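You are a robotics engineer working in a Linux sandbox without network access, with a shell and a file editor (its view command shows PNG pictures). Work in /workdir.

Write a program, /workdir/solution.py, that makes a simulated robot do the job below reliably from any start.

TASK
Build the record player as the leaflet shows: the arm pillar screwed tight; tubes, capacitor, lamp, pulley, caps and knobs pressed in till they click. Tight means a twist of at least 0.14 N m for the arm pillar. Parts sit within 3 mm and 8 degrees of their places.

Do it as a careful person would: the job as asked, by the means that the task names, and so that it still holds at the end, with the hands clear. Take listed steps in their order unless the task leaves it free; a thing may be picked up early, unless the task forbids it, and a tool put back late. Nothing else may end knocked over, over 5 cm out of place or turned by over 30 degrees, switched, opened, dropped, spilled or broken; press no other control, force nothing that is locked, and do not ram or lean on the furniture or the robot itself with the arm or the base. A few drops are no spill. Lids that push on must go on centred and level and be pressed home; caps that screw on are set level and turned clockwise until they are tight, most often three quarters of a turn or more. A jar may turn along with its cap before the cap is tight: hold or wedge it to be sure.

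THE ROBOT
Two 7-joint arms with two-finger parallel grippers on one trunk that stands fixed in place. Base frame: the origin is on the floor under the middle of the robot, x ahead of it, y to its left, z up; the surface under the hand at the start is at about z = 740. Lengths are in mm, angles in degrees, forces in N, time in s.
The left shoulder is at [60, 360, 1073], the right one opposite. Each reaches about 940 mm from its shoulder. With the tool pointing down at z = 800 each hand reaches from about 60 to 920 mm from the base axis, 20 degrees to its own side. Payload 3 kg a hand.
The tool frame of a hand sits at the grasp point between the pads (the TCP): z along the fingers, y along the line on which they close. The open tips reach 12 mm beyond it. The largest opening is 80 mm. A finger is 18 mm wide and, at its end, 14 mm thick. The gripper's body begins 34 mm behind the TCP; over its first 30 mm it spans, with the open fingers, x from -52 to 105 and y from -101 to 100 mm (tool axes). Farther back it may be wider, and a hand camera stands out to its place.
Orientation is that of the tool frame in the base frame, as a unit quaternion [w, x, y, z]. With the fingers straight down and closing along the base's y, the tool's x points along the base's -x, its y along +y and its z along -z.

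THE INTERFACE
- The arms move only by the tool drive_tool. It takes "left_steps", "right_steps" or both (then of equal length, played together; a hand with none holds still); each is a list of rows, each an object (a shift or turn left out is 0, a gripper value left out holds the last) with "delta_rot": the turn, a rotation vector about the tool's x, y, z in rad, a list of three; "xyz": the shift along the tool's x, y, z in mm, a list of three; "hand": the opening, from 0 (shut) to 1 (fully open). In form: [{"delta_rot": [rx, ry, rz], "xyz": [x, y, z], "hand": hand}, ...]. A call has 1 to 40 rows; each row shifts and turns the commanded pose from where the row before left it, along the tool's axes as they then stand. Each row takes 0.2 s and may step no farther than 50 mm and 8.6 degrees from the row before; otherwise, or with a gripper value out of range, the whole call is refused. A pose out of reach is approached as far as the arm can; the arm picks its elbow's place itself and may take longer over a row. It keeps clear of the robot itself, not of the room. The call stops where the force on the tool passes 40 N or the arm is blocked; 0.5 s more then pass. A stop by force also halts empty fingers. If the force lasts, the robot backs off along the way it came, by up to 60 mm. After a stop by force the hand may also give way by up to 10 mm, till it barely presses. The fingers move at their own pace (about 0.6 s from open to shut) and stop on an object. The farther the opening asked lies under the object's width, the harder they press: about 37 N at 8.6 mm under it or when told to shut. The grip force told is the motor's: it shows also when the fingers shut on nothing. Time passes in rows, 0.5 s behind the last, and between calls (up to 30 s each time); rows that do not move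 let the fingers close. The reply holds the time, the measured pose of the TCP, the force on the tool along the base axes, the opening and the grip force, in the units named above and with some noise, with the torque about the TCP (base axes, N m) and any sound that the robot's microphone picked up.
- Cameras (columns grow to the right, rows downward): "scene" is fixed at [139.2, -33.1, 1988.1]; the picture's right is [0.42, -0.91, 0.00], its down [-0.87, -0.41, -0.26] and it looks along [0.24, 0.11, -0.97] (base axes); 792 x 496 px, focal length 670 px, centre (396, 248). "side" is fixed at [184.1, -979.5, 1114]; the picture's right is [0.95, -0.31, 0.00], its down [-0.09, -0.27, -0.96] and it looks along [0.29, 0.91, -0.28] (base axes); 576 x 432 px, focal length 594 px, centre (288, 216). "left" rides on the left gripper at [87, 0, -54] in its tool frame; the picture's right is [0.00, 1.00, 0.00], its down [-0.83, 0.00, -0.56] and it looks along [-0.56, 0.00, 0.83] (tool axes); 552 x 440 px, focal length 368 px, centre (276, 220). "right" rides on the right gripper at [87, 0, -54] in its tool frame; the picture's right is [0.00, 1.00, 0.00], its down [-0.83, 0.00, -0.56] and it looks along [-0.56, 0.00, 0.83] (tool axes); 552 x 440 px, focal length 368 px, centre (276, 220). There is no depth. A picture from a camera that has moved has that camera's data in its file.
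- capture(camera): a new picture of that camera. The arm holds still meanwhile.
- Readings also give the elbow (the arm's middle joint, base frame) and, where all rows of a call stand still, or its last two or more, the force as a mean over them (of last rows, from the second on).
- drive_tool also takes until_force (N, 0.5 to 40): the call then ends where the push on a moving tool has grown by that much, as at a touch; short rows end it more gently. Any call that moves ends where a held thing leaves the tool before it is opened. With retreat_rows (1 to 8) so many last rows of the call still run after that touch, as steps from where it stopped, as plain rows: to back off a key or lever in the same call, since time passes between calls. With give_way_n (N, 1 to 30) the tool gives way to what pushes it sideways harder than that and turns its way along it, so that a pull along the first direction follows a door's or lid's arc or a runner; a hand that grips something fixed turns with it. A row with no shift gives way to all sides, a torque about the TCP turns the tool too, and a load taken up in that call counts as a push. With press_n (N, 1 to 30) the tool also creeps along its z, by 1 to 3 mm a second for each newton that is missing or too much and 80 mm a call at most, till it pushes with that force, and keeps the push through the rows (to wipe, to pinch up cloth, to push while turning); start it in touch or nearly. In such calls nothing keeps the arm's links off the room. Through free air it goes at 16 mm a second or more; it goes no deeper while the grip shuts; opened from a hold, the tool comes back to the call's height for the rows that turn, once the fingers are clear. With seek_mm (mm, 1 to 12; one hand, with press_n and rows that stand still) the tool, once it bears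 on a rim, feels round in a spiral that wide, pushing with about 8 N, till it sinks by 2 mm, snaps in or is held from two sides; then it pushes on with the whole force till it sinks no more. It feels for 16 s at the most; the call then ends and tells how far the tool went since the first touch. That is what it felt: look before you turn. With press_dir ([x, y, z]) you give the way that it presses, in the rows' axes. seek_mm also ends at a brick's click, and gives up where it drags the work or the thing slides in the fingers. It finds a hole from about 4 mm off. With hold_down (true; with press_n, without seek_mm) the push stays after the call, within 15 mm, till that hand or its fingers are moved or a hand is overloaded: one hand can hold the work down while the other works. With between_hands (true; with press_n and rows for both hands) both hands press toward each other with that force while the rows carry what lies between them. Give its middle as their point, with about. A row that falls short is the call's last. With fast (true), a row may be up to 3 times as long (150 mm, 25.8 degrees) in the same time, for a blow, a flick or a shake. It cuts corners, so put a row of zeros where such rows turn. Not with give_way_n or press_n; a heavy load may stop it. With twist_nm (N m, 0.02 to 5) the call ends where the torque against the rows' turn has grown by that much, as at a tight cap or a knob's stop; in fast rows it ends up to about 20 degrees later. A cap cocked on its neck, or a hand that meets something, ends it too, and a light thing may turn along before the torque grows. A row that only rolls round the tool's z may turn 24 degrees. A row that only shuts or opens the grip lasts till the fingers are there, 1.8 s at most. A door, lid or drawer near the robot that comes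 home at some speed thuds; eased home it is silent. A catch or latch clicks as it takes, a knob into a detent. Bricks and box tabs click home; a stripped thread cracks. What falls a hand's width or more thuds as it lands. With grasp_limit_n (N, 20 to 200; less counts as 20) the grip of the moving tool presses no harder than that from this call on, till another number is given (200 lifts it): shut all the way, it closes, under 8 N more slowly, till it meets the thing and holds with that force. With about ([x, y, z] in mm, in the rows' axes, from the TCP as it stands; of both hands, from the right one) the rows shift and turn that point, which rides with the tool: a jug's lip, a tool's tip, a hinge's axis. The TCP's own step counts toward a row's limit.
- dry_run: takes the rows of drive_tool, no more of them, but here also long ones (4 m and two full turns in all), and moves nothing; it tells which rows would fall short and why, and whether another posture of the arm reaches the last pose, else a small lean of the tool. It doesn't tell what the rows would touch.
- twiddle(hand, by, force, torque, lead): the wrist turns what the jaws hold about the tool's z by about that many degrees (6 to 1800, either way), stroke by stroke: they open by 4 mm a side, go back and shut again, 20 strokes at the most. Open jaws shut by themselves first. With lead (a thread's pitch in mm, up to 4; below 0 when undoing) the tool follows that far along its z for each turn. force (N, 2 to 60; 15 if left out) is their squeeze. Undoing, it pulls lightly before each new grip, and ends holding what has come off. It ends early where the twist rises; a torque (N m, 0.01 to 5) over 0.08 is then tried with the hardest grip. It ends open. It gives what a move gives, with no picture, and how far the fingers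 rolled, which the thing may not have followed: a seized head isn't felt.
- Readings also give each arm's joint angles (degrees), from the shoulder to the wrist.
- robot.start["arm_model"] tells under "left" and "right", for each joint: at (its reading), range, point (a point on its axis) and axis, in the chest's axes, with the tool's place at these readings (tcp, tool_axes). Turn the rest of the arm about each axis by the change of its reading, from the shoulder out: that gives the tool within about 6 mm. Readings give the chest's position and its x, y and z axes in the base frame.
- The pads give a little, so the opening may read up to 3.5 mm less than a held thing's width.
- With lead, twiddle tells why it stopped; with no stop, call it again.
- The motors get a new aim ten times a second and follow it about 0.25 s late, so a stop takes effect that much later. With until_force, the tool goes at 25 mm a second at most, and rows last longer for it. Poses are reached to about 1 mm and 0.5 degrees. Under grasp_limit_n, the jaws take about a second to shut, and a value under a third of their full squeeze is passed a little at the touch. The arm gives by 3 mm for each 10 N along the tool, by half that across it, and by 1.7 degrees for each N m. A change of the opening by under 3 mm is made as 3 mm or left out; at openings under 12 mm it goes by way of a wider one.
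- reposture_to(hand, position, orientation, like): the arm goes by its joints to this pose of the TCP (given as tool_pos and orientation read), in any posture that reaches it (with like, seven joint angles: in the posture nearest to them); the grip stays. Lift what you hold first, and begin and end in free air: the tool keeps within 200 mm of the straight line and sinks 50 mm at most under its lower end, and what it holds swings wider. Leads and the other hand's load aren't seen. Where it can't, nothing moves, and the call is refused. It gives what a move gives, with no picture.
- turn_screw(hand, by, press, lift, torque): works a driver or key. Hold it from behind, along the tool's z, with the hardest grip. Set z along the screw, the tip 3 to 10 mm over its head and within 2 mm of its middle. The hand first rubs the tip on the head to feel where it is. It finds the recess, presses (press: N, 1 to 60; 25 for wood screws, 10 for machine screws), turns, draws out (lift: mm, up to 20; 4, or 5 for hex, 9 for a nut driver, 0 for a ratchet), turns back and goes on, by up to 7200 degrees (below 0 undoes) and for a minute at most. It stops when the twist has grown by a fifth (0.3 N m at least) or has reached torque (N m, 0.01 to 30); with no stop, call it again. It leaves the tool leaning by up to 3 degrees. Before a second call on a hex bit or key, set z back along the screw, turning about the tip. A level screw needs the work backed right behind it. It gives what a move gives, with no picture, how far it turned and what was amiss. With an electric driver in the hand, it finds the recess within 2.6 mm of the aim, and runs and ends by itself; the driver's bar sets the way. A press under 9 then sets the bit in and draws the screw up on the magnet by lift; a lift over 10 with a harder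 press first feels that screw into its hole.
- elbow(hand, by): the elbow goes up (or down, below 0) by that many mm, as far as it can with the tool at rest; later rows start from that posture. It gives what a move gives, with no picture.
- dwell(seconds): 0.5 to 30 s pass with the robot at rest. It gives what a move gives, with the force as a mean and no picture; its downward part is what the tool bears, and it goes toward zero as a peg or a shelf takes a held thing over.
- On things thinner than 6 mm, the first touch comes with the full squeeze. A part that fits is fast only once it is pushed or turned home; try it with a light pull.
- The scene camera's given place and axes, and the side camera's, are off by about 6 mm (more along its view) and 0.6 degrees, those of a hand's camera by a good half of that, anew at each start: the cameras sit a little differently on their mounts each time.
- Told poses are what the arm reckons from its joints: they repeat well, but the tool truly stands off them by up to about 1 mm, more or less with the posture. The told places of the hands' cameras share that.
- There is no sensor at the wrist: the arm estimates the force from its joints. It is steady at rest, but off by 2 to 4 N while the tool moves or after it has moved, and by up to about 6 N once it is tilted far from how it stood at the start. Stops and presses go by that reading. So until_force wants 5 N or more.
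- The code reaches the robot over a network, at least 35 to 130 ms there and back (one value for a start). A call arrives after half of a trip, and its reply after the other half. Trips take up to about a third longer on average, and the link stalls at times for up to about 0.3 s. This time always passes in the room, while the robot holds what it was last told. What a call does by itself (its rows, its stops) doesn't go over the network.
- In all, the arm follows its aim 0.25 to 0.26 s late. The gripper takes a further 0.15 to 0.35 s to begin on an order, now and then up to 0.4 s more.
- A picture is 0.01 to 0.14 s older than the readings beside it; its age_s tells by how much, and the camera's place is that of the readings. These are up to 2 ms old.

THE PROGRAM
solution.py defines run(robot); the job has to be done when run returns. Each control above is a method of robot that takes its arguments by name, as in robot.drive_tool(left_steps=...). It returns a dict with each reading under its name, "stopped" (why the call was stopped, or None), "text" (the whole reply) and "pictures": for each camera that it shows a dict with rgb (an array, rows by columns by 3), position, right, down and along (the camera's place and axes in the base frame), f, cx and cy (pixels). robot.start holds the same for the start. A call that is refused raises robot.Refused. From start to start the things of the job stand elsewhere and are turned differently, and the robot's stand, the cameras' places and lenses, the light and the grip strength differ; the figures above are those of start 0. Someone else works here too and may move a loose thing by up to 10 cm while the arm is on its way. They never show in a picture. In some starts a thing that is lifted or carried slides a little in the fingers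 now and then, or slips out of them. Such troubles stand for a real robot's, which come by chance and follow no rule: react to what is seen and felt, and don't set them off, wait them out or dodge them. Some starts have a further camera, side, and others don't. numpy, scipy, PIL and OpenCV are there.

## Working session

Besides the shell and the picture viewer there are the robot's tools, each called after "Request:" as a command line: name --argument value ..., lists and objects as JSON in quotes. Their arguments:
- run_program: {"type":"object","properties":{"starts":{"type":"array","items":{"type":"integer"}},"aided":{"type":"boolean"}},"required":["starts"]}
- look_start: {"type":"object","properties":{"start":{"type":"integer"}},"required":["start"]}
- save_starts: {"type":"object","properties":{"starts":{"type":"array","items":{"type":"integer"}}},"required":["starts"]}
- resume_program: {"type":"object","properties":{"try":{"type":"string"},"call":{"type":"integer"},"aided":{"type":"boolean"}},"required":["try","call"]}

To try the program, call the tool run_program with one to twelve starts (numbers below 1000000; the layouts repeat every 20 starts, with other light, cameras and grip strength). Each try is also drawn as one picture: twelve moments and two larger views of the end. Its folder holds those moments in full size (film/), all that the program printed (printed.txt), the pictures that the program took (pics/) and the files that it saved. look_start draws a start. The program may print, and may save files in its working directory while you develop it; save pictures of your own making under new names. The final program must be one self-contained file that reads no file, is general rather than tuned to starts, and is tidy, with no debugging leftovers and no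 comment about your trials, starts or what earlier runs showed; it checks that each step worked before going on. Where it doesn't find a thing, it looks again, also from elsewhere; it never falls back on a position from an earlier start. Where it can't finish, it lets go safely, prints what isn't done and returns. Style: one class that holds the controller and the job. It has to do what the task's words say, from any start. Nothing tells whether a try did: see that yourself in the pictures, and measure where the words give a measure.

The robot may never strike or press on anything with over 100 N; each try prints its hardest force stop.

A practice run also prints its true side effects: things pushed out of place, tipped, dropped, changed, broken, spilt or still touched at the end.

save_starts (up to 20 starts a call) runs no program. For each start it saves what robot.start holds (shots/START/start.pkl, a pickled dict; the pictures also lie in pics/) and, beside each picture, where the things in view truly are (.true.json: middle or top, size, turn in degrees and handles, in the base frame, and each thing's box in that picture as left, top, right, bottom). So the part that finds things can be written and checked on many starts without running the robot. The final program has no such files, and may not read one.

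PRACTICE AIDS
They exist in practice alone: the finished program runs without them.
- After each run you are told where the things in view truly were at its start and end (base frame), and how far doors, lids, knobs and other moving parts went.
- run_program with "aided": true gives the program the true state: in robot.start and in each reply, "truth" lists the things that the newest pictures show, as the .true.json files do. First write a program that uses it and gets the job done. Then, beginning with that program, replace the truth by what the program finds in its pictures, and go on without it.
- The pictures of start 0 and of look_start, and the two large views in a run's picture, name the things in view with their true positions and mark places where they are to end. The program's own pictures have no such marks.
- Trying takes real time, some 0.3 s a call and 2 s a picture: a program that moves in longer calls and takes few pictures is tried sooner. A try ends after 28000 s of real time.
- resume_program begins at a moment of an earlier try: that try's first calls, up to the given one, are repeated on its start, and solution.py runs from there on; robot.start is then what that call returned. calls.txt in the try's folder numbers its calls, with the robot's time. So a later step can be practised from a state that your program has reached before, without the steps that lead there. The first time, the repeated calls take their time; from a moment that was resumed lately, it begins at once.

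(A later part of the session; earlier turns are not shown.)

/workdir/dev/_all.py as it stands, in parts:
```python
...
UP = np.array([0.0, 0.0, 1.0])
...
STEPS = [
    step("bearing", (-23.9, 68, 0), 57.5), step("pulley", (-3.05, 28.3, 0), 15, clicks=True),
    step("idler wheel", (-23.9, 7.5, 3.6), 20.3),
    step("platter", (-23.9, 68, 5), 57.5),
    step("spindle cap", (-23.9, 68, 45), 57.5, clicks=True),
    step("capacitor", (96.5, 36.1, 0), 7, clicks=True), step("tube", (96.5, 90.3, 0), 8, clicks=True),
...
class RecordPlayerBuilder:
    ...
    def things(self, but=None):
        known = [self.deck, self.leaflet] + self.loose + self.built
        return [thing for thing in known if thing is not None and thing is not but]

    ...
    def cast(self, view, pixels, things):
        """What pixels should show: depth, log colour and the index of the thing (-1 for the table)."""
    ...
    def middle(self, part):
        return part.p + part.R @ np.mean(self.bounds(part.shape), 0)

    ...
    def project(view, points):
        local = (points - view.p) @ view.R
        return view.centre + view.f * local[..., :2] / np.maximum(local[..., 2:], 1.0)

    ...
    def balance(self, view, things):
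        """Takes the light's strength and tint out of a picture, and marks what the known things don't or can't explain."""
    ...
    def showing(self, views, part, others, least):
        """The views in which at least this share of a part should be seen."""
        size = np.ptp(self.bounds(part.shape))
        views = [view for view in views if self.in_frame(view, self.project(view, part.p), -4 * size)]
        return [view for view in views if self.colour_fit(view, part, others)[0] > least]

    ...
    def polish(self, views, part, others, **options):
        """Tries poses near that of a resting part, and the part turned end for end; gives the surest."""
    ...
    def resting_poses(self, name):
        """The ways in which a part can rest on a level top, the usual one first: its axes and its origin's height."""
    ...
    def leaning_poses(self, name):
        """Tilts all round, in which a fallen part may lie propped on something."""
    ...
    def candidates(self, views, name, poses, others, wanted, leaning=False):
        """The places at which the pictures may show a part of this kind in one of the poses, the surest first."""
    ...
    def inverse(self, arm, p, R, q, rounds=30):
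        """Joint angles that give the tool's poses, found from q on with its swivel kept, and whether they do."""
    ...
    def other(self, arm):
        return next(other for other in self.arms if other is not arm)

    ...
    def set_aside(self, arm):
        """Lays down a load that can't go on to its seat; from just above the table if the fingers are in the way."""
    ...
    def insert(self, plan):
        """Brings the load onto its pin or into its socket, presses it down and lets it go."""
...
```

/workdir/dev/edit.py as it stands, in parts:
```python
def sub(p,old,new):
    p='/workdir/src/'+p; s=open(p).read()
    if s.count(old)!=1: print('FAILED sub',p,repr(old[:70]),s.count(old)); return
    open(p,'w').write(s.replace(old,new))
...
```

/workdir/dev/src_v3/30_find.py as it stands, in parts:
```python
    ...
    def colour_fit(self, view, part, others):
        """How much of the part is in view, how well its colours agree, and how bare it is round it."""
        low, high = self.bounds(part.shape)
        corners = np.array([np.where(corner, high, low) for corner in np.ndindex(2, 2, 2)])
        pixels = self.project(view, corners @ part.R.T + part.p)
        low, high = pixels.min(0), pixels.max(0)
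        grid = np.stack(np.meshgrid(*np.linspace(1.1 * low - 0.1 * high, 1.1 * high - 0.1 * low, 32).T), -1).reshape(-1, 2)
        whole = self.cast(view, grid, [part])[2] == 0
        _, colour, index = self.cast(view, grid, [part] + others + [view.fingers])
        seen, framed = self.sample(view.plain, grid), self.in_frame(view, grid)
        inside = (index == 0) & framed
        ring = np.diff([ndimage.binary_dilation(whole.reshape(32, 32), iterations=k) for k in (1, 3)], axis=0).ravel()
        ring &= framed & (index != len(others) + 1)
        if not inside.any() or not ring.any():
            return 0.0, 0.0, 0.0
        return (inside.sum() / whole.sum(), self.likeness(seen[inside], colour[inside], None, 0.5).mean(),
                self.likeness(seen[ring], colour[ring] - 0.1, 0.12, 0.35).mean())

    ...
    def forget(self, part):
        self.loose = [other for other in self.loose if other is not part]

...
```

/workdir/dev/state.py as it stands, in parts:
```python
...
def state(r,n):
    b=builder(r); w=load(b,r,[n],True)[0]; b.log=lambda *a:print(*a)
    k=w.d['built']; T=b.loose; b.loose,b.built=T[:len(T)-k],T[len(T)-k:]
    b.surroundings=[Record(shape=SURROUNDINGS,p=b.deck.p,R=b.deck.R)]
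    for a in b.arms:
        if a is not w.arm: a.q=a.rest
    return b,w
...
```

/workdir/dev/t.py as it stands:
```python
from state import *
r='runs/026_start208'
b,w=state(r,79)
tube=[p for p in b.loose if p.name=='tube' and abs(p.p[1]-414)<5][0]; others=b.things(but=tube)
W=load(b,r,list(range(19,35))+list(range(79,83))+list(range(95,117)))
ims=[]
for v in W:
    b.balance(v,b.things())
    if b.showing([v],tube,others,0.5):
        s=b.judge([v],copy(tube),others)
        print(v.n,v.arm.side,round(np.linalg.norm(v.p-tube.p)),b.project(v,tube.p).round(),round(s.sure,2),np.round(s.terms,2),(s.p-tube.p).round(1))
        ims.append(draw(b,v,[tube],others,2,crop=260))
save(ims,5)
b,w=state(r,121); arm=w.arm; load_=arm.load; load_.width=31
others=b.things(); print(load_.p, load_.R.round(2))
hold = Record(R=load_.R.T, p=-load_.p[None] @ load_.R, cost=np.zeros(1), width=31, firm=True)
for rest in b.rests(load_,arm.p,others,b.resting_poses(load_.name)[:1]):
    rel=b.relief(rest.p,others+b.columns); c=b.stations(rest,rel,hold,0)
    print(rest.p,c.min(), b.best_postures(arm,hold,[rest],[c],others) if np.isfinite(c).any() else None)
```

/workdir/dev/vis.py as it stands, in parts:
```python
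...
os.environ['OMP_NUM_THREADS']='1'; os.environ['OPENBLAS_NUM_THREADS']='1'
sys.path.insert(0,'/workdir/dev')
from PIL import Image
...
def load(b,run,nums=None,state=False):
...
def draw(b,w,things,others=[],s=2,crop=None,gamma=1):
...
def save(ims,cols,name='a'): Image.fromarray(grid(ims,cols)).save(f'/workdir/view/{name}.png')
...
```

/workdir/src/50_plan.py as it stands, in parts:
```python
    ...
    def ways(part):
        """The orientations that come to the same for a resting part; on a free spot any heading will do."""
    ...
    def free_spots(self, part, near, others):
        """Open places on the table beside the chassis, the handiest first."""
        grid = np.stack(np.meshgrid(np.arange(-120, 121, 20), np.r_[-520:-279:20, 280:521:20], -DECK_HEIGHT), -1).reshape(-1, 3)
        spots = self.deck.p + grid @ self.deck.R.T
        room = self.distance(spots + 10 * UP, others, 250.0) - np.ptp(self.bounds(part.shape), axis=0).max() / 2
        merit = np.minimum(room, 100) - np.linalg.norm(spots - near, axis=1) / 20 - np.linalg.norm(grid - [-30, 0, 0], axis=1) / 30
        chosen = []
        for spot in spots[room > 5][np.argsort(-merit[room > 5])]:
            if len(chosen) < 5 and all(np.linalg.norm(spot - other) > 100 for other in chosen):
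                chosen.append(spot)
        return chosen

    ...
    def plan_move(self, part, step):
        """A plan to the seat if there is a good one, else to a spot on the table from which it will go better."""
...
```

View /workdir/view/a.png

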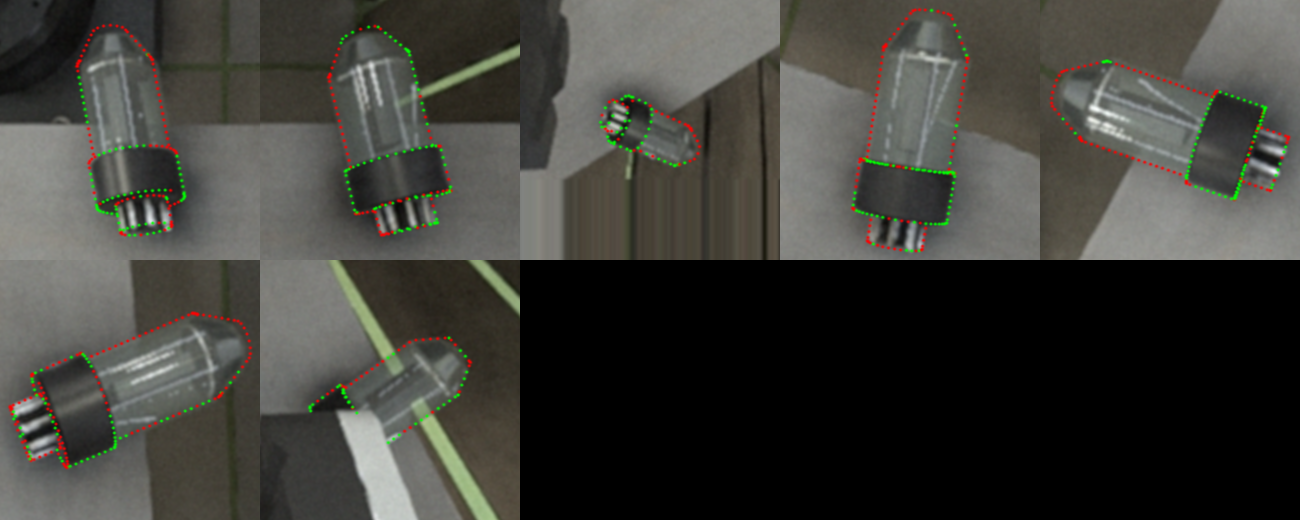

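```bash
cd /workdir; cat > dev/t2.py <<'E'
import sys; sys.path.insert(0,'/workdir/dev')
from edit import *
sub('30_find.py','''        _, colour, index = self.cast(view, grid, [part] + others + [view.fingers])
        seen, framed''','''        _, colour, index = self.cast(view, grid, [part] + others + [view.fingers] + self.surroundings)
        seen, framed''')
sub('30_find.py','''        ring &= framed & (index != len(others) + 1)''','''        ring &= framed & (index <= len(others))''')
sub('50_plan.py','''"""Open places on the table beside the chassis, the handiest first."""''','''"""Open places on the table, a few on either side of the chassis, the handiest first."""''')
sub('50_plan.py','''            if len(chosen) < 5 and all(np.linalg.norm(spot - other) > 100 for other in chosen):''','''            gaps = [np.linalg.norm(spot - other) for other in chosen if abs(spot[1] - other[1]) < 400]
            if len(gaps) < 4 and min(gaps, default=np.inf) > 100:''')
E
python dev/t2.py; cat >> dev/t.py <<'E'
b.put_down=lambda pl: print('plan',pl.firm,pl.ends[-1].p-b.table*UP,pl.cost,pl.p, np.degrees(np.arctan2(pl.R[2,0],-pl.R[2,2])))
t=time.time(); b.set_aside(arm); print(time.time()-t)
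b,w=state('runs/026_start200',52); arm=w.arm
part=[p for p in b.loose if p.name=='idler wheel'][0]; pl=b.plan_move(part,STEPS[2])
p,R=part.p+pl.ways[0]@pl.p-0.6*UP, pl.ways[0]@pl.R
arm.q=b.inverse(arm,p[None],R[None],arm.q[None])[0][0]; arm.p,arm.R=p,R; arm.width=40
arm.load=Record(name=part.name,shape=part.shape,p=(part.p-p)@R,R=pl.R.T,width=40); b.forget(part)
b.put_down=lambda pl: print('plan',pl.firm,pl.ends[-1].p-b.table*UP,pl.cost,pl.p, np.degrees(np.arctan2(pl.R[2,0],-pl.R[2,2])))
t=time.time(); b.set_aside(arm); print(time.time()-t)
E
python dev/t.py; nproc; cat dev/findtest.py dev/falltest.py
```

```text
21 left 274 [169. 187.] 0.47 [0.57 0.82 0.84 1.  ] [0.4 0.1 0. ]
22 left 306 [492. 187.] 0.46 [0.54 0.82 0.86 1.  ] [-0.3  0.8  0. ]
79 left 570 [209. 406.] 0.52 [0.64 0.81 0.79 1.  ] [-0.5  0.6  0. ]
81 left 239 [308. 227.] 0.59 [0.65 0.87 0.94 1.  ] [-0.2 -0.4  0. ]
82 left 233 [294. 186.] 0.55 [0.62 0.85 0.93 1.  ] [ 0.3 -0.   0. ]
97 left 242 [290. 117.] 0.42 [0.48 0.8  0.93 1.  ] [-0.7 -0.6  0. ]
98 left 350 [388. 357.] 0.45 [0.57 0.8  0.78 1.  ] [-0.5  1.   0. ]
[-2.2   0.   15.92] [[-1.    0.    0.09]
 [ 0.    1.    0.  ]
 [-0.09  0.   -1.  ]]
[674.66 300.   740.16] 0.0 None
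[674.68 400.   740.16] 0.0 None
[454.68 440.03 740.16] 0.0 None
[554.69 480.02 740.16] 0.0 None
[ 454.57 -299.97  740.16] 0.0 namespace(arm=namespace(side='right', sign=-1, zero=array([ 0.06, -0.44,  0.08,  2.42,  0.04,  1.16,  0.12]), limits=array([[-2.86,  2.86],
       [-1.73,  1.73],
       [-2.86,  2.86],
       [ 0.1 ,  3.04],
       [-2.86,  2.86],
       [-0.58,  3.12],
       [-3.65,  2.08]]), points=array([[  59.9, -359.9, 1072.9],
       [  59.9, -359.9, 1072.9],
       [ -75.6, -368.1, 1358.3],
       [  -1.9, -356.6, 1393.6],
       [ 379.8, -306.8, 1315.6],
       [ 379.8, -306.8, 1315.6],
       [ 467.1, -296.1, 1208.6]]), axes=array([[ 0.  ,  0.  ,  1.  ],
       [-0.06,  1.  ,  0.  ],
       [-0.43, -0.03,  0.9 ],
       [-0.14,  0.99, -0.04],
       [ 0.91,  0.11, -0.4 ],
       [-0.12,  0.99,  0.  ],
       [-0.  ,  0.  , -1.  ]]), tcp=array([ 467.1, -296.1, 1108.6]), tool=array([[-1., -0., -0.],
       [-0.,  1.,  0.],
       [ 0.,  0., -1.]]), load=namespace(name='spindle cap', p=array([-2.2 ,  0.  , 15.92]), R=array([[-1.  ,  0.  ,  0.09],
       [ 0.  ,  1.  ,  0.  ],
       [-0.09,  0.  , -1.  ]]), shape=[namespace(round=True, z0=0, z1=14.200000000000001, r0=15.9, r1=15.9, hole=0.0, at=array([0., 0.]), low=array([-15.9, -15.9,   0. ]), high=array([15.9, 15.9, 14.2]), colour=array([5.02, 4.04, 4.03])), namespace(round=True, z0=14.200000000000001, z1=15.9, r0=15.9, r1=14.625, hole=0.0, at=array([0., 0.]), low=array([-15.9, -15.9,  14.2]), high=array([15.9, 15.9, 15.9]), colour=array([5.02, 4.04, 4.03])), namespace(round=True, z0=-0.05, z1=7.95, r0=4.6, r1=4.6, hole=0.0, at=array([0., 0.]), low=array([-4.6 , -4.6 , -0.05]), high=array([4.6 , 4.6 , 7.95]), colour=array([3.74, 3.74, 3.71]))], width=31), refused=[], p=array([550.5,  67.2, 889.6]), R=array([[-0.17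, -0.99, -0.02],
       [-0.98,  0.17, -0.09],
       [ 0.09,  0.  , -1.  ]]), q=array([ 0.71,  0.56,  0.03,  1.75, -0.09,  0.91, -0.61]), width=30.7, force=array([0., 0., 0.]), camera=namespace(p=array([ 89.37,   1.62, -55.7 ]), R=array([[-0.  , -0.83, -0.56],
       [ 1.  , -0.  ,  0.  ],
       [-0.  , -0.56,  0.83]])), rest=array([-0.43, -0.66,  0.  ,  2.17, -0.07,  1.79, -0.44])), cost=np.float64(1.2097963043390911), p=array([-0.8 ,  0.  , 16.05]), R=array([[-1.  ,  0.  , -0.09],
       [ 0.  ,  1.  ,  0.  ],
       [ 0.09,  0.  , -1.  ]]), width=31, firm=True, ends=[namespace(name='spindle cap', shape=[namespace(round=True, z0=0, z1=14.200000000000001, r0=15.9, r1=15.9, hole=0.0, at=array([0., 0.]), low=array([-15.9, -15.9,   0. ]), high=array([15.9, 15.9, 14.2]), colour=array([5.02, 4.04, 4.03])), namespace(round=True, z0=14.200000000000001, z1=15.9, r0=15.9, r1=14.625, hole=0.0, at=array([0., 0.]), low=array([-15.9, -15.9,  14.2]), high=array([15.9, 15.9, 15.9]), colour=array([5.02, 4.04, 4.03])), namespace(round=True, z0=-0.05, z1=7.95, r0=4.6, r1=4.6, hole=0.0, at=array([0., 0.]), low=array([-4.6 , -4.6 , -0.05]), high=array([4.6 , 4.6 , 7.95]), colour=array([3.74, 3.74, 3.71]))], p=array([ 454.57, -299.97,  740.16]), R=array([[1., 0., 0.],
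       [0., 1., 0.],
       [0., 0., 1.]]), anyhow=True, step=None)], ways=[array([[ 0.98,  0.17,  0.  ],
       [-0.17,  0.98,  0.  ],
       [ 0.  ,  0.  ,  1.  ]])], hovers=[array([ 0.92,  0.12, -0.73,  2.67,  0.24,  0.48,  0.14])])
[ 574.55 -419.98  740.16] 0.0 namespace(arm=namespace(side='right', sign=-1, zero=array([ 0.06, -0.44,  0.08,  2.42,  0.04,  1.16,  0.12]), limits=array([[-2.86,  2.86],
       [-1.73,  1.73],
       [-2.86,  2.86],
       [ 0.1 ,  3.04],
       [-2.86,  2.86],
       [-0.58,  3.12],
       [-3.65,  2.08]]), points=array([[  59.9, -359.9, 1072.9],
       [  59.9, -359.9, 1072.9],
       [ -75.6, -368.1, 1358.3],
       [  -1.9, -356.6, 1393.6],
       [ 379.8, -306.8, 1315.6],
       [ 379.8, -306.8, 1315.6],
       [ 467.1, -296.1, 1208.6]]), axes=array([[ 0.  ,  0.  ,  1.  ],
       [-0.06,  1.  ,  0.  ],
       [-0.43, -0.03,  0.9 ],
       [-0.14,  0.99, -0.04],
       [ 0.91,  0.11, -0.4 ],
       [-0.12,  0.99,  0.  ],
       [-0.  ,  0.  , -1.  ]]), tcp=array([ 467.1, -296.1, 1108.6]), tool=array([[-1., -0., -0.],
       [-0.,  1.,  0.],
       [ 0.,  0., -1.]]), load=namespace(name='spindle cap', p=array([-2.2 ,  0.  , 15.92]), R=array([[-1.  ,  0.  ,  0.09],
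       [ 0.  ,  1.  ,  0.  ],
       [-0.09,  0.  , -1.  ]]), shape=[namespace(round=True, z0=0, z1=14.200000000000001, r0=15.9, r1=15.9, hole=0.0, at=array([0., 0.]), low=array([-15.9, -15.9,   0. ]), high=array([15.9, 15.9, 14.2]), colour=array([5.02, 4.04, 4.03])), namespace(round=True, z0=14.200000000000001, z1=15.9, r0=15.9, r1=14.625, hole=0.0, at=array([0., 0.]), low=array([-15.9, -15.9,  14.2]), high=array([15.9, 15.9, 15.9]), colour=array([5.02, 4.04, 4.03])), namespace(round=True, z0=-0.05, z1=7.95, r0=4.6, r1=4.6, hole=0.0, at=array([0., 0.]), low=array([-4.6 , -4.6 , -0.05]), high=array([4.6 , 4.6 , 7.95]), colour=array([3.74, 3.74, 3.71]))], width=31), refused=[], p=array([550.5,  67.2, 889.6]), R=array([[-0.17, -0.99, -0.02],
       [-0.98,  0.17, -0.09],
       [ 0.09,  0.  , -1.  ]]), q=array([ 0.71,  0.56,  0.03,  1.75, -0.09,  0.91, -0.61]), width=30.7, force=array([0., 0., 0.]), camera=namespace(p=array([ 89.37,   1.62, -55.7 ]), R=array([[-0.  , -0.83, -0.56],
       [ 1.  , -0.  ,  0.  ],
       [-0.  , -0.56,  0.83]])), rest=array([-0.43, -0.66,  0.  ,  2.17, -0.07,  1.79, -0.44])), cost=np.float64(0.4037157339092391), p=array([-0.8 ,  0.  , 16.05]), R=array([[-1.  ,  0.  , -0.09],
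       [ 0.  ,  1.  ,  0.  ],
       [ 0.09,  0.  , -1.  ]]), width=31, firm=True, ends=[namespace(name='spindle cap', shape=[namespace(round=True, z0=0, z1=14.200000000000001, r0=15.9, r1=15.9, hole=0.0, at=array([0., 0.]), low=array([-15.9, -15.9,   0. ]), high=array([15.9, 15.9, 14.2]), colour=array([5.02, 4.04, 4.03])), namespace(round=True, z0=14.200000000000001, z1=15.9, r0=15.9, r1=14.625, hole=0.0, at=array([0., 0.]), low=array([-15.9, -15.9,  14.2]), high=array([15.9, 15.9, 15.9]), colour=array([5.02, 4.04, 4.03])), namespace(round=True, z0=-0.05, z1=7.95, r0=4.6, r1=4.6, hole=0.0, at=array([0., 0.]), low=array([-4.6 , -4.6 , -0.05]), high=array([4.6 , 4.6 , 7.95]), colour=array([3.74, 3.74, 3.71]))], p=array([ 574.55, -419.98,  740.16]), R=array([[1., 0., 0.],
       [0., 1., 0.],
       [0., 0., 1.]]), anyhow=True, step=None)], ways=[array([[1., 0., 0.],
       [0., 1., 0.],
       [0., 0., 1.]])], hovers=[array([-0.12,  0.34,  0.  ,  2.27, -0.02,  0.62, -0.1 ])])
[ 694.57 -320.    740.16] 0.0 namespace(arm=namespace(side='right', sign=-1, zero=array([ 0.06, -0.44,  0.08,  2.42,  0.04,  1.16,  0.12]), limits=array([[-2.86,  2.86],
       [-1.73,  1.73],
       [-2.86,  2.86],
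       [ 0.1 ,  3.04],
       [-2.86,  2.86],
       [-0.58,  3.12],
       [-3.65,  2.08]]), points=array([[  59.9, -359.9, 1072.9],
       [  59.9, -359.9, 1072.9],
       [ -75.6, -368.1, 1358.3],
       [  -1.9, -356.6, 1393.6],
       [ 379.8, -306.8, 1315.6],
       [ 379.8, -306.8, 1315.6],
       [ 467.1, -296.1, 1208.6]]), axes=array([[ 0.  ,  0.  ,  1.  ],
       [-0.06,  1.  ,  0.  ],
       [-0.43, -0.03,  0.9 ],
       [-0.14,  0.99, -0.04],
       [ 0.91,  0.11, -0.4 ],
       [-0.12,  0.99,  0.  ],
       [-0.  ,  0.  , -1.  ]]), tcp=array([ 467.1, -296.1, 1108.6]), tool=array([[-1., -0., -0.],
       [-0.,  1.,  0.],
       [ 0.,  0., -1.]]), load=namespace(name='spindle cap', p=array([-2.2 ,  0.  , 15.92]), R=array([[-1.  ,  0.  ,  0.09],
       [ 0.  ,  1.  ,  0.  ],
       [-0.09,  0.  , -1.  ]]), shape=[namespace(round=True, z0=0, z1=14.200000000000001, r0=15.9, r1=15.9, hole=0.0, at=array([0., 0.]), low=array([-15.9, -15.9,   0. ]), high=array([15.9, 15.9, 14.2]), colour=array([5.02, 4.04, 4.03])), namespace(round=True, z0=14.200000000000001, z1=15.9, r0=15.9, r1=14.625, hole=0.0, at=array([0., 0.]), low=array([-15.9, -15.9,  14.2]), high=array([15.9, 15.9, 15.9]), colour=array([5.02, 4.04, 4.03])), namespace(round=True, z0=-0.05, z1=7.95, r0=4.6, r1=4.6, hole=0.0, at=array([0., 0.]), low=array([-4.6 , -4.6 , -0.05]), high=array([4.6 , 4.6 , 7.95]), colour=array([3.74, 3.74, 3.71]))], width=31), refused=[], p=array([550.5,  67.2, 889.6]), R=array([[-0.17, -0.99, -0.02],
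       [-0.98,  0.17, -0.09],
       [ 0.09,  0.  , -1.  ]]), q=array([ 0.71,  0.56,  0.03,  1.75, -0.09,  0.91, -0.61]), width=30.7, force=array([0., 0., 0.]), camera=namespace(p=array([ 89.37,   1.62, -55.7 ]), R=array([[-0.  , -0.83, -0.56],
       [ 1.  , -0.  ,  0.  ],
       [-0.  , -0.56,  0.83]])), rest=array([-0.43, -0.66,  0.  ,  2.17, -0.07,  1.79, -0.44])), cost=np.float64(0.12918887098472195), p=array([-0.8 ,  0.  , 16.05]), R=array([[-1.  ,  0.  , -0.09],
       [ 0.  ,  1.  ,  0.  ],
       [ 0.09,  0.  , -1.  ]]), width=31, firm=True, ends=[namespace(name='spindle cap', shape=[namespace(round=True, z0=0, z1=14.200000000000001, r0=15.9, r1=15.9, hole=0.0, at=array([0., 0.]), low=array([-15.9, -15.9,   0. ]), high=array([15.9, 15.9, 14.2]), colour=array([5.02, 4.04, 4.03])), namespace(round=True, z0=14.200000000000001, z1=15.9, r0=15.9, r1=14.625, hole=0.0, at=array([0., 0.]), low=array([-15.9, -15.9,  14.2]), high=array([15.9, 15.9, 15.9]), colour=array([5.02, 4.04, 4.03])), namespace(round=True, z0=-0.05, z1=7.95, r0=4.6, r1=4.6, hole=0.0, at=array([0., 0.]), low=array([-4.6 , -4.6 , -0.05]), high=array([4.6 , 4.6 , 7.95]), colour=array([3.74, 3.74, 3.71]))], p=array([ 694.57, -320.  ,  740.16]), R=array([[1., 0., 0.],
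       [0., 1., 0.],
       [0., 0., 1.]]), anyhow=True, step=None)], ways=[array([[ 0.87, -0.5 ,  0.  ],
       [ 0.5 ,  0.87,  0.  ],
       [ 0.  ,  0.  ,  1.  ]])], hovers=[array([ 0.07,  0.6 ,  0.  ,  1.81, -0.05,  0.81, -0.42])])
[ 594.53 -519.99  740.16] 0.0 namespace(arm=namespace(side='right', sign=-1, zero=array([ 0.06, -0.44,  0.08,  2.42,  0.04,  1.16,  0.12]), limits=array([[-2.86,  2.86],
       [-1.73,  1.73],
       [-2.86,  2.86],
       [ 0.1 ,  3.04],
       [-2.86,  2.86],
       [-0.58,  3.12],
       [-3.65,  2.08]]), points=array([[  59.9, -359.9, 1072.9],
       [  59.9, -359.9, 1072.9],
       [ -75.6, -368.1, 1358.3],
       [  -1.9, -356.6, 1393.6],
       [ 379.8, -306.8, 1315.6],
       [ 379.8, -306.8, 1315.6],
       [ 467.1, -296.1, 1208.6]]), axes=array([[ 0.  ,  0.  ,  1.  ],
       [-0.06,  1.  ,  0.  ],
       [-0.43, -0.03,  0.9 ],
       [-0.14,  0.99, -0.04],
       [ 0.91,  0.11, -0.4 ],
       [-0.12,  0.99,  0.  ],
       [-0.  ,  0.  , -1.  ]]), tcp=array([ 467.1, -296.1, 1108.6]), tool=array([[-1., -0., -0.],
       [-0.,  1.,  0.],
       [ 0.,  0., -1.]]), load=namespace(name='spindle cap', p=array([-2.2 ,  0.  , 15.92]), R=array([[-1.  ,  0.  ,  0.09],
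       [ 0.  ,  1.  ,  0.  ],
       [-0.09,  0.  , -1.  ]]), shape=[namespace(round=True, z0=0, z1=14.200000000000001, r0=15.9, r1=15.9, hole=0.0, at=array([0., 0.]), low=array([-15.9, -15.9,   0. ]), high=array([15.9, 15.9, 14.2]), colour=array([5.02, 4.04, 4.03])), namespace(round=True, z0=14.200000000000001, z1=15.9, r0=15.9, r1=14.625, hole=0.0, at=array([0., 0.]), low=array([-15.9, -15.9,  14.2]), high=array([15.9, 15.9, 15.9]), colour=array([5.02, 4.04, 4.03])), namespace(round=True, z0=-0.05, z1=7.95, r0=4.6, r1=4.6, hole=0.0, at=array([0., 0.]), low=array([-4.6 , -4.6 , -0.05]), high=array([4.6 , 4.6 , 7.95]), colour=array([3.74, 3.74, 3.71]))], width=31), refused=[], p=array([550.5,  67.2, 889.6]), R=array([[-0.17, -0.99, -0.02],
       [-0.98,  0.17, -0.09],
       [ 0.09,  0.  , -1.  ]]), q=array([ 0.71,  0.56,  0.03,  1.75, -0.09,  0.91, -0.61]), width=30.7, force=array([0., 0., 0.]), camera=namespace(p=array([ 89.37,   1.62, -55.7 ]), R=array([[-0.  , -0.83, -0.56],
       [ 1.  , -0.  ,  0.  ],
       [-0.  , -0.56,  0.83]])), rest=array([-0.43, -0.66,  0.  ,  2.17, -0.07,  1.79, -0.44])), cost=np.float64(0.2638808831608563), p=array([-0.8 ,  0.  , 16.05]), R=array([[-1.  ,  0.  , -0.09],
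       [ 0.  ,  1.  ,  0.  ],
       [ 0.09,  0.  , -1.  ]]), width=31, firm=True, ends=[namespace(name='spindle cap', shape=[namespace(round=True, z0=0, z1=14.200000000000001, r0=15.9, r1=15.9, hole=0.0, at=array([0., 0.]), low=array([-15.9, -15.9,   0. ]), high=array([15.9, 15.9, 14.2]), colour=array([5.02, 4.04, 4.03])), namespace(round=True, z0=14.200000000000001, z1=15.9, r0=15.9, r1=14.625, hole=0.0, at=array([0., 0.]), low=array([-15.9, -15.9,  14.2]), high=array([15.9, 15.9, 15.9]), colour=array([5.02, 4.04, 4.03])), namespace(round=True, z0=-0.05, z1=7.95, r0=4.6, r1=4.6, hole=0.0, at=array([0., 0.]), low=array([-4.6 , -4.6 , -0.05]), high=array([4.6 , 4.6 , 7.95]), colour=array([3.74, 3.74, 3.71]))], p=array([ 594.53, -519.99,  740.16]), R=array([[1., 0., 0.],
       [0., 1., 0.],
       [0., 0., 1.]]), anyhow=True, step=None)], ways=[array([[ 0.98,  0.17,  0.  ],
       [-0.17,  0.98,  0.  ],
       [ 0.  ,  0.  ,  1.  ]])], hovers=[array([-0.29,  0.42,  0.  ,  2.13, -0.02,  0.68, -0.1 ])])
plan True [ 454.57 -299.97    0.  ] 1.2097963043390911 [-0.8   0.   16.05] 5.0
0.6088905334472656
plan False [354.6  459.98   3.  ] 2.7073106583364823 [ 0.   0.  13.4] 5.0
3.699453830718994
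2
from vis import *
import resource
for s in sys.argv[1:]:
    t0=time.time(); r=(glob.glob(f'runs/009_start{s}')+glob.glob(f'runs/010_start{s}'))[0]; b,W=prepared(r); b.log=lambda *a: None
    b.surroundings=[Record(shape=SURROUNDINGS,p=b.deck.p,R=b.deck.R)]
    old=pickle.load(open(r+'/loose.pkl','rb')); b.take_stock(W,False); out=[]
    for p in b.loose:
        q=min([o for o in old if o.name==p.name],key=lambda o:np.linalg.norm(o.p-p.p))
        e=np.linalg.norm(q.p-p.p)
        if e>1.5 or p.sure<.5: out.append('%s e%.1f %.2f (was %.2f)'%(p.name,e,p.sure,q.sure))
    print(s,round(time.time()-t0),'s',resource.getrusage(resource.RUSAGE_SELF).ru_maxrss//1024,'MB',list(b.missing()),out,flush=True)
from plantest import *
rng=np.random.default_rng(int(sys.argv[1])); t0=time.time(); out=[]; Wd={}
while time.time()-t0<float(sys.argv[2]):
    s=int(rng.integers(20)); 
    if s not in Wd: Wd[s]=world(s); Wd[s].all=list(Wd[s].loose)
    b=Wd[s]; b.loose=list(b.all); b.built=[]; k=int(rng.integers(18)); st=STEPS[k]
    if st.name in('platter','tone arm'): continue
    for x in STEPS[:k]: b.forget([p for p in b.loose if p.name==x.name][0]); b.built.append(b.seat(x))
    p=[p for p in b.loose if p.name==st.name][0]; b.forget(p); O=b.things(); start=p.p.copy(); seat=b.seat(st).p
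    poses=b.resting_poses(p.name); R,h=poses[rng.integers(len(poses))]
    if not KINDS[p.name].symmetry and rng.random()<.4: R,h=min(poses,key=lambda q:abs(q[0][2,2]))
    for _ in range(50):
        q=Record(name=p.name,shape=p.shape,R=turn('z',rng.uniform(0,360))@R); c=start+(seat-start)*rng.uniform(0,1)+rng.normal(0,25,3)
        d=c[:2]-b.deck.p[:2]; on=(np.abs(d)<DECK_HALF).all(); top=b.deck.p[2] if on else b.table
        if on and k>3 and np.hypot(*(d-[-23.9,68]))<87: top+=24.3
        q.p=np.r_[c[:2],0]-q.R@np.mean(b.bounds(q.shape),0); q.p[2]=top+h+.1
        pts=b.skin(q.shape,2.)@q.R.T+q.p; pts=pts[pts[:,2]>top+1.5]; gap=b.distance(pts,O).min()
        wall=b.distance(pts,[b.deck]).min()
        if gap>0 and (on or wall<15) and d[0]>-230: break
    else: continue
    rel=b.relief(q.p,O+b.columns)
    pl=b.plan([q],b.holds(q.name,q.R[2,2]<-.5)+b.rough_holds(q),O,14.)
    out.append((s,k,q.p,q.R,on,pl and pl.cost))
    if not pl: print('NONE',s,k,p.name,'deck' if on else 'wall',(b.middle(q)-b.deck.p).round(),q.R[:,2].round(1),'wall %.0f'%wall,flush=True)
for on in (True,False): v=[o[5] for o in out if o[4]==on]; print(on,len(v),sum(x is None for x in v))
pickle.dump(out,open(f'/tmp/fall{sys.argv[1]}.pkl','wb'))
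```

```bash
cd /workdir; for s in 202 207; do echo $s; grep -n "TROUBLE\|DROP\|GAVE\|truth" runs/026_start$s/log.txt | grep -v "TROUBLE.*dropped" | cut -c1-170 | head -24; done
```

```text
202
35:[44 181 287s/401w99c] DROP bearing [-42.4  96.4  84.5]
37:[45 188 296s/406w99c]    truth platter bearing [-40.8  96.4  10.2] tilt 0 yaw 27.0
80:[63 325 540s/605w141c] DROP pulley [ -2.1 217.3   6.7]
82:[64 332 548s/609w141c]    truth motor pulley [ -1.8 217.4 -52.8] tilt 0 yaw -87.0
125:[79 472 773s/770w166c] DROP platter [ 59.8 267.5  37.6]
127:[80 477 778s/774w166c]    truth platter [ 58.2 267.4 -41.8] tilt 0 yaw 54.0
156:[93 571 982s/1045w257c] DROP spindle cap [61.8 56.  50.3]
158:[94 578 991s/1052w257c]    truth spindle cap [73.2 59.4 17.2] tilt 65 yaw 33.0
173:[131 711 1233s/1288w339c] GAVE UP spindle cap the spindle cap isn't to be found
216:[141 845 1472s/1539w369c] DROP tube [ 30.3 284.7  25.6]
218:[142 853 1483s/1545w369c]    truth amplifier tube [115.2 200.4 -47.8] tilt 93 yaw -50.0
219:[142 853 1483s/1545w369c]    truth amplifier tube [96.2 90.4 37.2] tilt 0 yaw 39.0
234:[151 904 1627s/1728w468c] TROUBLE tube the fingers didn't close on the tube 
235:[152 909 1634s/1732w468c]    truth amplifier tube [115.2 200.4 -47.8] tilt 93 yaw -50.0
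236:[152 909 1634s/1732w468c]    truth amplifier tube [96.2 90.4 37.2] tilt 0 yaw 39.0
265:[163 1007 1856s/2000w565c] DROP lamp [  27.3 -105.5   32. ]
267:[164 1015 1866s/2008w565c]    truth pilot lamp [  27.2 -108.6   12.2] tilt 0 yaw -38.0
312:[185 1188 2155s/2286w618c] DROP speed knob [  15.4 -321.3  -17.5]
388:[219 1465 2674s/2805w749c] DROP control knob [-111.2 -206.6   14. ]
390:[220 1472 2683s/2810w749c]    truth control knob [-55.8 -59.6   9.2] tilt 0 yaw 2.0
456:[245 1700 3174s/3269w831c] DROP arm rest [ -58.5 -297.8  -21. ]
458:[246 1707 3183s/3275w831c]    truth arm rest [ -58.8 -297.6  -39.8] tilt 0 yaw 117.0
485:[258 1809 3382s/3518w943c]    truth tone arm [-136.8 -457.6  -48.8] tilt 0 yaw -139.0
524:[275 1951 3605s/3722w964c] DROP pivot cap [  25.3 -213.4   31.3]
207
39:[46 182 297s/427w122c] DROP bearing [-49.4 179.   30. ]
42:[47 189 305s/432w122c]    truth platter bearing [-53.6 194.4 -51.8] tilt 90 yaw -57.0
56:[59 237 429s/666w278c] TROUBLE bearing the bearing isn't where it was 
57:[60 243 437s/670w278c]    truth platter bearing [-53.6 194.4 -51.8] tilt 90 yaw -57.0
80:[72 316 662s/1235w636c]    truth platter bearing [ 70.4 478.4 -51.8] tilt 90 yaw -120.0
144:[95 524 983s/1499w671c] DROP platter [ 27.2 180.8  80.1]
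146:[96 529 988s/1503w671c]    truth platter [ 31.4 224.4  -5.8] tilt 26 yaw -120.0
165:[135 665 1305s/1897w873c] GAVE UP platter the platter isn't to be found
194:[144 747 1444s/2026w893c] DROP capacitor [ -64.3 -264.7   15.6]
196:[145 755 1454s/2034w893c]    truth capacitor [ -11.6 -252.6  -45.8] tilt 90 yaw 38.0
226:[158 838 1618s/2238w962c] TROUBLE capacitor the capacitor isn't on its seat 
227:[159 842 1624s/2241w962c]    truth capacitor [88.4 35.4 32.2] tilt 18 yaw -172.0
246:[198 981 1928s/2590w1133c] GAVE UP capacitor the capacitor isn't to be found
255:[200 1008 1983s/2638w1148c] DROP tube [ 31.5 195.9  31. ]
257:[201 1016 1994s/2646w1149c]    truth amplifier tube [-96.6 236.4 -46.8] tilt 94 yaw 153.0
258:[201 1016 1994s/2646w1149c]    truth amplifier tube [ 34.4 538.4 -46.8] tilt 94 yaw -68.0
291:[212 1113 2184s/2872w1224c] TROUBLE tube there is no clear way to carry the tube 
313:[219 1180 2287s/2961w1234c] TROUBLE tube the hand met something on its way 
320:[220 1195 2311s/2987w1236c]    truth amplifier tube [97.4 88.4 37.2] tilt 0 yaw 107.0
321:[220 1195 2311s/2987w1236c]    truth amplifier tube [101.4 306.4 -46.8] tilt 94 yaw 66.0
329:[225 1225 2380s/3067w1281c] TROUBLE tube the fingers met something beside the tube 
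336:[231 1263 2433s/3099w1286c] TROUBLE tube the fingers met something beside the tube 
343:[237 1300 2491s/3140w1299c] TROUBLE tube the fingers met something beside the tube 
350:[243 1335 2546s/3182w1314c] TROUBLE tube the fingers met something beside the tube 
```

```bash
cd /workdir; cat > dev/t.py <<'E'
from state import *
ims=[]
for r,ns,c in [('202',[94,95,96,97,98,99],[73.2,59.4,17.2]),('207',[96,97,98,99,100,101],[31.4,224.4,-5.8]),('208',[75,76,77,78,79,80],[2.4,140,33.8]),('207',[157,158,159,160,161,162],[88.4,35.4,32.2])]:
    r='runs/026_start'+r; b,w=state(r,ns[0])
    for v in load(b,r,ns):
        px=b.project(v,b.deck.p+c); 
        ims.append(cv2.getRectSubPix(v.rgb.astype('u1'),(240,240),tuple(map(float,px.round()))))
save(ims,6)
E
python dev/t.py; sed -n 200,246p runs/026_start207/log.txt | cut -c1-200
```

```text
[148 765 1466s/2093w943c] found lamp [ 588.8 -376.2  748.8] [ 0.4 -0.9  0. ] 0.65 [ 118.4 -387.6  -53. ] False
[148 765 1466s/2093w943c] found arm pillar [ 485.6 -469.5  753.1] [-1.  -0.3  0. ] 0.57 [ -17.8 -478.6  -48.7] False
[148 765 1466s/2093w943c] found capacitor [ 445.7 -229.6  755.8] [ 0.6 -0.8  0. ] 0.46 [ -11.7 -253.   -46. ] False
[148 765 1466s/2093w943c] stock 4 missing []
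[150 771 1502s/2123w955c] found capacitor [ 446.1 -228.   749.3] [ 0.6 -0.8  0.1] 0.47 [ -11.2 -251.2  -50.9] False
[150 771 1502s/2123w955c] stock 2 missing []
[150 771 1502s/2125w957c] PLAN capacitor right 3.22 pitch -40.0 [-5.  0. 32.] 31.6 [6. 8.] seat
[151 775 1520s/2134w958c] recheck capacitor 0.62 0.71 [-0.6 -2.6  0. ] 1.07 1
[152 778 1527s/2138w958c] recheck capacitor 0.6 0.67 [-0.9  1.7  0.6] -0.58 1
[152 790 1540s/2146w958c] at grasp [0.5 0.1 0.2] [ 0.2 -0.1 -0.2]
[152 791 1542s/2147w958c] grip 32.0 31.6 [-3.3  1.1  0.3]
[152 791 1542s/2149w959c]    way 6 44 27.4 [ 45.6  74.9 103.2 112.3 117.5 130.4 135.9 126.9 132.9 135.3 132.9]
[152 794 1549s/2155w959c]    carry 11 [-10.1   0.2  10.1   0.4  -2.9  -2.1   2. ] 1.23
[152 795 1552s/2158w959c]    carry 11 [-18.1   0.9  19.    0.9  -6.4  -3.9   4.4] 0.81
[152 798 1556s/2162w959c]    carry 11 [-8.1  0.3  9.2  0.3 -4.3 -2.   2.9] 0.66
[152 799 1559s/2165w959c]    carry 10 [-10.5   0.8  14.7   0.8 -10.2  -3.    5.1] 0.35
[153 804 1563s/2171w960c] seat 0.58 [-0.1  0.6  0.5]
[153 813 1574s/2186w960c]     down 1.0 True [-0.3  1.   6.5] F [-3.9  2.4  1. ] w 32.0
[153 814 1584s/2201w960c]    ! drive_tool stopped in row 1 (right hand): it sank and bears again, or is held from two sides; the commanded pose is now the measured one ['press_n', 'press_dir', 'seek_m
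[153 814 1584s/2201w960c]     press 12 [-5.4  2.2  3.9] F [-4.2  0.6  2.1] w 31.6 the right tool went since the first touch: [-4.6, 1.5, -2.8]
[153 815 1586s/2204w960c]     press 12 [-5.3  2.1  3.9] F [-8.  -1.9 12.8] w 31.6
[153 816 1589s/2208w960c]     press 18 [-5.3  2.1  3.9] F [-9.8 -3.  17.4] w 31.6
[153 817 1592s/2211w960c]     press 24 [-5.3  2.2  3.7] F [-9.6 -2.5 23.1] w 31.6
[153 818 1594s/2215w960c]     press 30 [-5.3  2.1  3.6] F [-11.3  -3.6  27.6] w 31.6
[153 819 1595s/2217w960c]     after [-5.3  2.2  3.4] F [-8.6  2.1 13.5] w 31.6
[158 838 1618s/2238w962c] inspect capacitor 0.13 0.28 h 0.37 aside 2.56 askew 0.23 6
[158 838 1618s/2238w962c] TROUBLE capacitor the capacitor isn't on its seat 
[159 842 1624s/2241w962c]    truth capacitor [88.4 35.4 32.2] tilt 18 yaw -172.0
[162 855 1640s/2252w962c] deck 0.81 0.81 [0.3 1.1 0. ] -0.01
[162 855 1640s/2269w977c] stock 4 missing ['capacitor']
[164 863 1665s/2283w978c] refuted tube [409.8 221.5 757.1] 0.28 0.5
[164 863 1665s/2348w1034c] found tube [450.2 284.4 757.1] [ 0.7 -0.7 -0.1] 0.45 [  2.4 259.1 -47.2] False
[164 863 1665s/2348w1034c] stock 2 missing ['capacitor']
[166 870 1703s/2396w1063c] found tube [409.1 223.  757.1] [-0.9  0.4 -0.1] 0.4 [-98.2 238.5 -47.2] False
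[166 870 1703s/2396w1063c] stock 2 missing ['capacitor']
[168 881 1750s/2422w1064c] refuted tube [409.1 223.  757.1] 0.34 0.5
[168 881 1750s/2450w1091c] found tube [404.  232.7 745.8] [-0.8  0.3  0.6] 0.4 [-98.5 241.5 -34.5] False
[168 881 1750s/2450w1091c] stock 2 missing ['capacitor']
[170 888 1786s/2497w1119c] found tube [408.6 221.2 757.1] [-0.9  0.5 -0.1] 0.47 [-97.9 238.  -47.2] False
[170 888 1786s/2497w1119c] stock 2 missing ['capacitor']
[174 901 1828s/2518w1120c] inspect capacitor 0.11 0.26 h 3.29 aside 3.3 askew 1.34 6
[196 974 1911s/2574w1125c] refuted lamp [ 588.8 -376.2  748.8] 0.34 0.47
[196 974 1911s/2580w1131c] found lamp [ 592.5 -374.1  748.8] [ 0.2 -1.   0. ] 0.36 [ 120.7 -386.   -53. ] False
[196 974 1911s/2580w1131c] stock 22 missing ['capacitor']
[198 981 1928s/2590w1133c] found lamp [ 592.6 -374.1  748.8] [ 0.2 -1.   0. ] 0.52 [ 120.4 -386.   -53. ] False
[198 981 1928s/2590w1133c] stock 2 missing ['capacitor']
[198 981 1928s/2590w1133c] GAVE UP capacitor the capacitor isn't to be found
```

View /workdir/view/a.png

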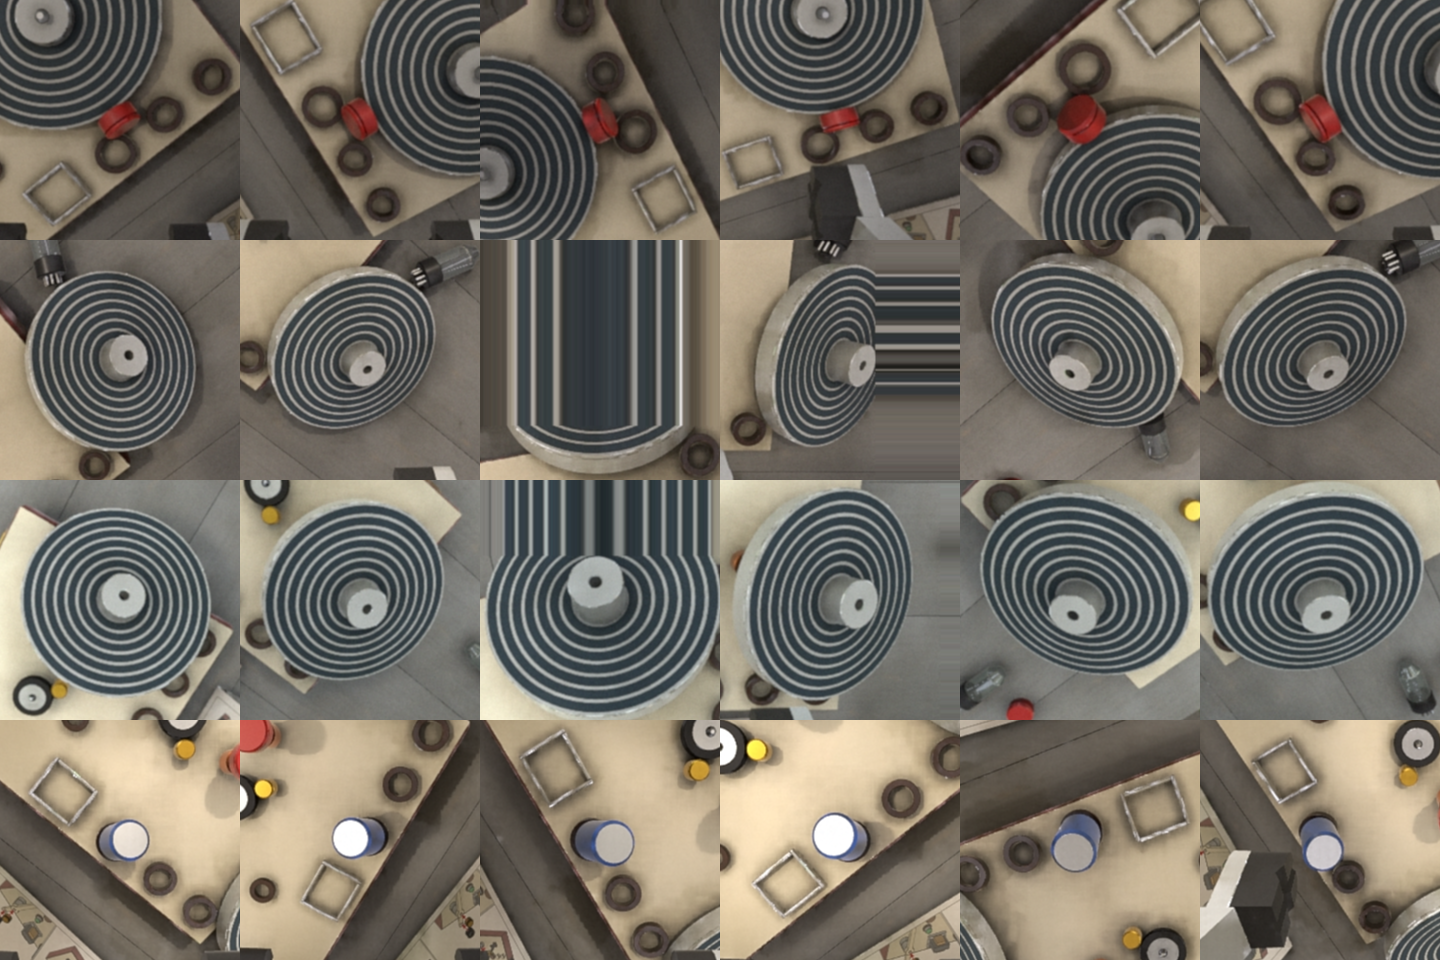

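```bash
cd /workdir; cat > dev/t.py <<'E'
from state import *
r='runs/026_start207'
b,w=state(r,149); W=load(b,r,range(145,153))
cap=[p for p in b.loose if p.name=='capacitor'][0]; others=b.things(but=cap); print(cap.p, b.table)
ims=[]
for v in W:
    b.balance(v,b.things())
    if b.showing([v],cap,others,0.5):
        s=b.polish([v],copy(cap),others)
        print(v.n,v.arm.side,round(np.linalg.norm(v.p-cap.p)),v.R[:,2],round(s.sure,2),np.round(s.terms,2),(b.middle(s)-b.deck.p).round(1))
        ims.append(draw(b,v,[s],others,2,crop=300))
save(ims,4)
s=b.polish(W[4:6],copy(cap),others); print(s.sure,s.terms)
b.forget(cap)
for v in W: b.balance(v,b.things())
for c in b.candidates(W[4:6],'capacitor',b.resting_poses('capacitor'),others,1): print('rest',round(c.sure,2),b.middle(c)-b.deck.p,c.R[:,2],np.round(c.terms,2))
for c in b.candidates(W[4:6],'capacitor',b.leaning_poses('capacitor'),others,1,True): print('lean',round(c.sure,2),b.middle(c)-b.deck.p,c.R[:,2],np.round(c.terms,2))
print([ (a.camera.p, ) for a in b.arms])
E
python dev/t.py; grep "seat \|recheck" runs/026_start207/log.txt | head -12 | cut -c1-120
```

```text
[ 445.66 -229.56  755.77] 739.7713116627335
145 right 335 [ 0.19  0.07 -0.98] 0.59 [0.73 0.82 0.78 1.  ] [ -11.7 -253.2  -46. ]
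146 right 324 [ 0.1  -0.18 -0.98] 0.51 [0.6  0.82 0.85 1.  ] [ -11.6 -251.7  -46. ]
148 right 437 [ 0.21 -0.   -0.98] 0.5 [0.7  0.78 0.67 1.  ] [ -14.3 -251.6  -46. ]
149 right 217 [ 0.2  -0.07 -0.98] 0.47 [0.55 0.84 0.86 1.  ] [ -12.8 -251.2  -46. ]
150 right 224 [ 0.11  0.18 -0.98] 0.48 [0.58 0.85 0.8  1.  ] [ -12.1 -252.2  -46. ]
151 right 183 [-0.13  0.17 -0.98] 0.55 [0.63 0.87 0.89 1.  ] [ -12.  -253.1  -46. ]
152 right 128 [-0.14  0.17 -0.97] 0.61 [0.69 0.84 0.93 1.  ] [ -12.1 -252.8  -46. ]
0.4418604542141339 (0.5312429016539452, np.float64(0.8355667033106533), np.float64(0.827947623024242), 2)
rest 0.44 [ -12.29 -251.21  -46.  ] [ 0.6 -0.8  0. ] [0.53 0.84 0.82 2.  ]
lean 0.47 [ -11.21 -251.25  -50.94] [ 0.61 -0.79  0.05] [0.69 0.85 0.8  2.  ]
lean 0.3 [ -12.51 -253.21  -41.61] [ 0.61 -0.57 -0.55] [0.49 0.67 0.83 2.  ]
lean 0.24 [ -13.38 -249.46  -37.36] [ 0.49 -0.66  0.57] [0.43 0.59 0.8  2.  ]
[(array([ 86.41,   0.76, -53.23]),), (array([ 83.07,   1.58, -53.25]),)]
[45 163 269s/407w121c] recheck bearing 0.46 0.65 [0.1 0.  0. ] 30.0 2
[46 166 276s/411w121c] recheck bearing 0.41 0.59 [ 0.2 -0.3  0. ] 30.0 2
[59 237 429s/666w278c] recheck bearing 0.3 0.57 [0.4 0.  0. ] 5.04 2
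[66 266 504s/806w377c] recheck bearing 0.48 0.69 [-0.8 -2.   0.1] -6.21 2
[67 270 537s/939w463c] recheck bearing 0.4 0.62 [-0.2  0.4 -0. ] -0.57 2
[68 273 544s/944w464c] recheck bearing 0.37 0.53 [ 4.8 -5.2  0. ] 19.08 2
[69 279 580s/1054w548c] recheck bearing 0.4 0.64 [-4.7  5.6  0. ] -15.09 2
[70 283 613s/1186w635c] recheck bearing 0.37 0.59 [ 0.9 -1.6 -0.1] -0.37 2
[71 286 620s/1191w636c] recheck bearing 0.37 0.58 [-1.6 -1.1  0. ] -0.2 2
[78 336 703s/1275w652c] recheck bearing 0.49 0.69 [0.1 1.  0. ] -0.31 2
[79 339 710s/1279w652c] recheck bearing 0.51 0.67 [ 0.2 -1.   0. ] -4.0 2
[80 362 744s/1306w653c] seat 0.86 [-0.3 -0.8 -0.4]
```

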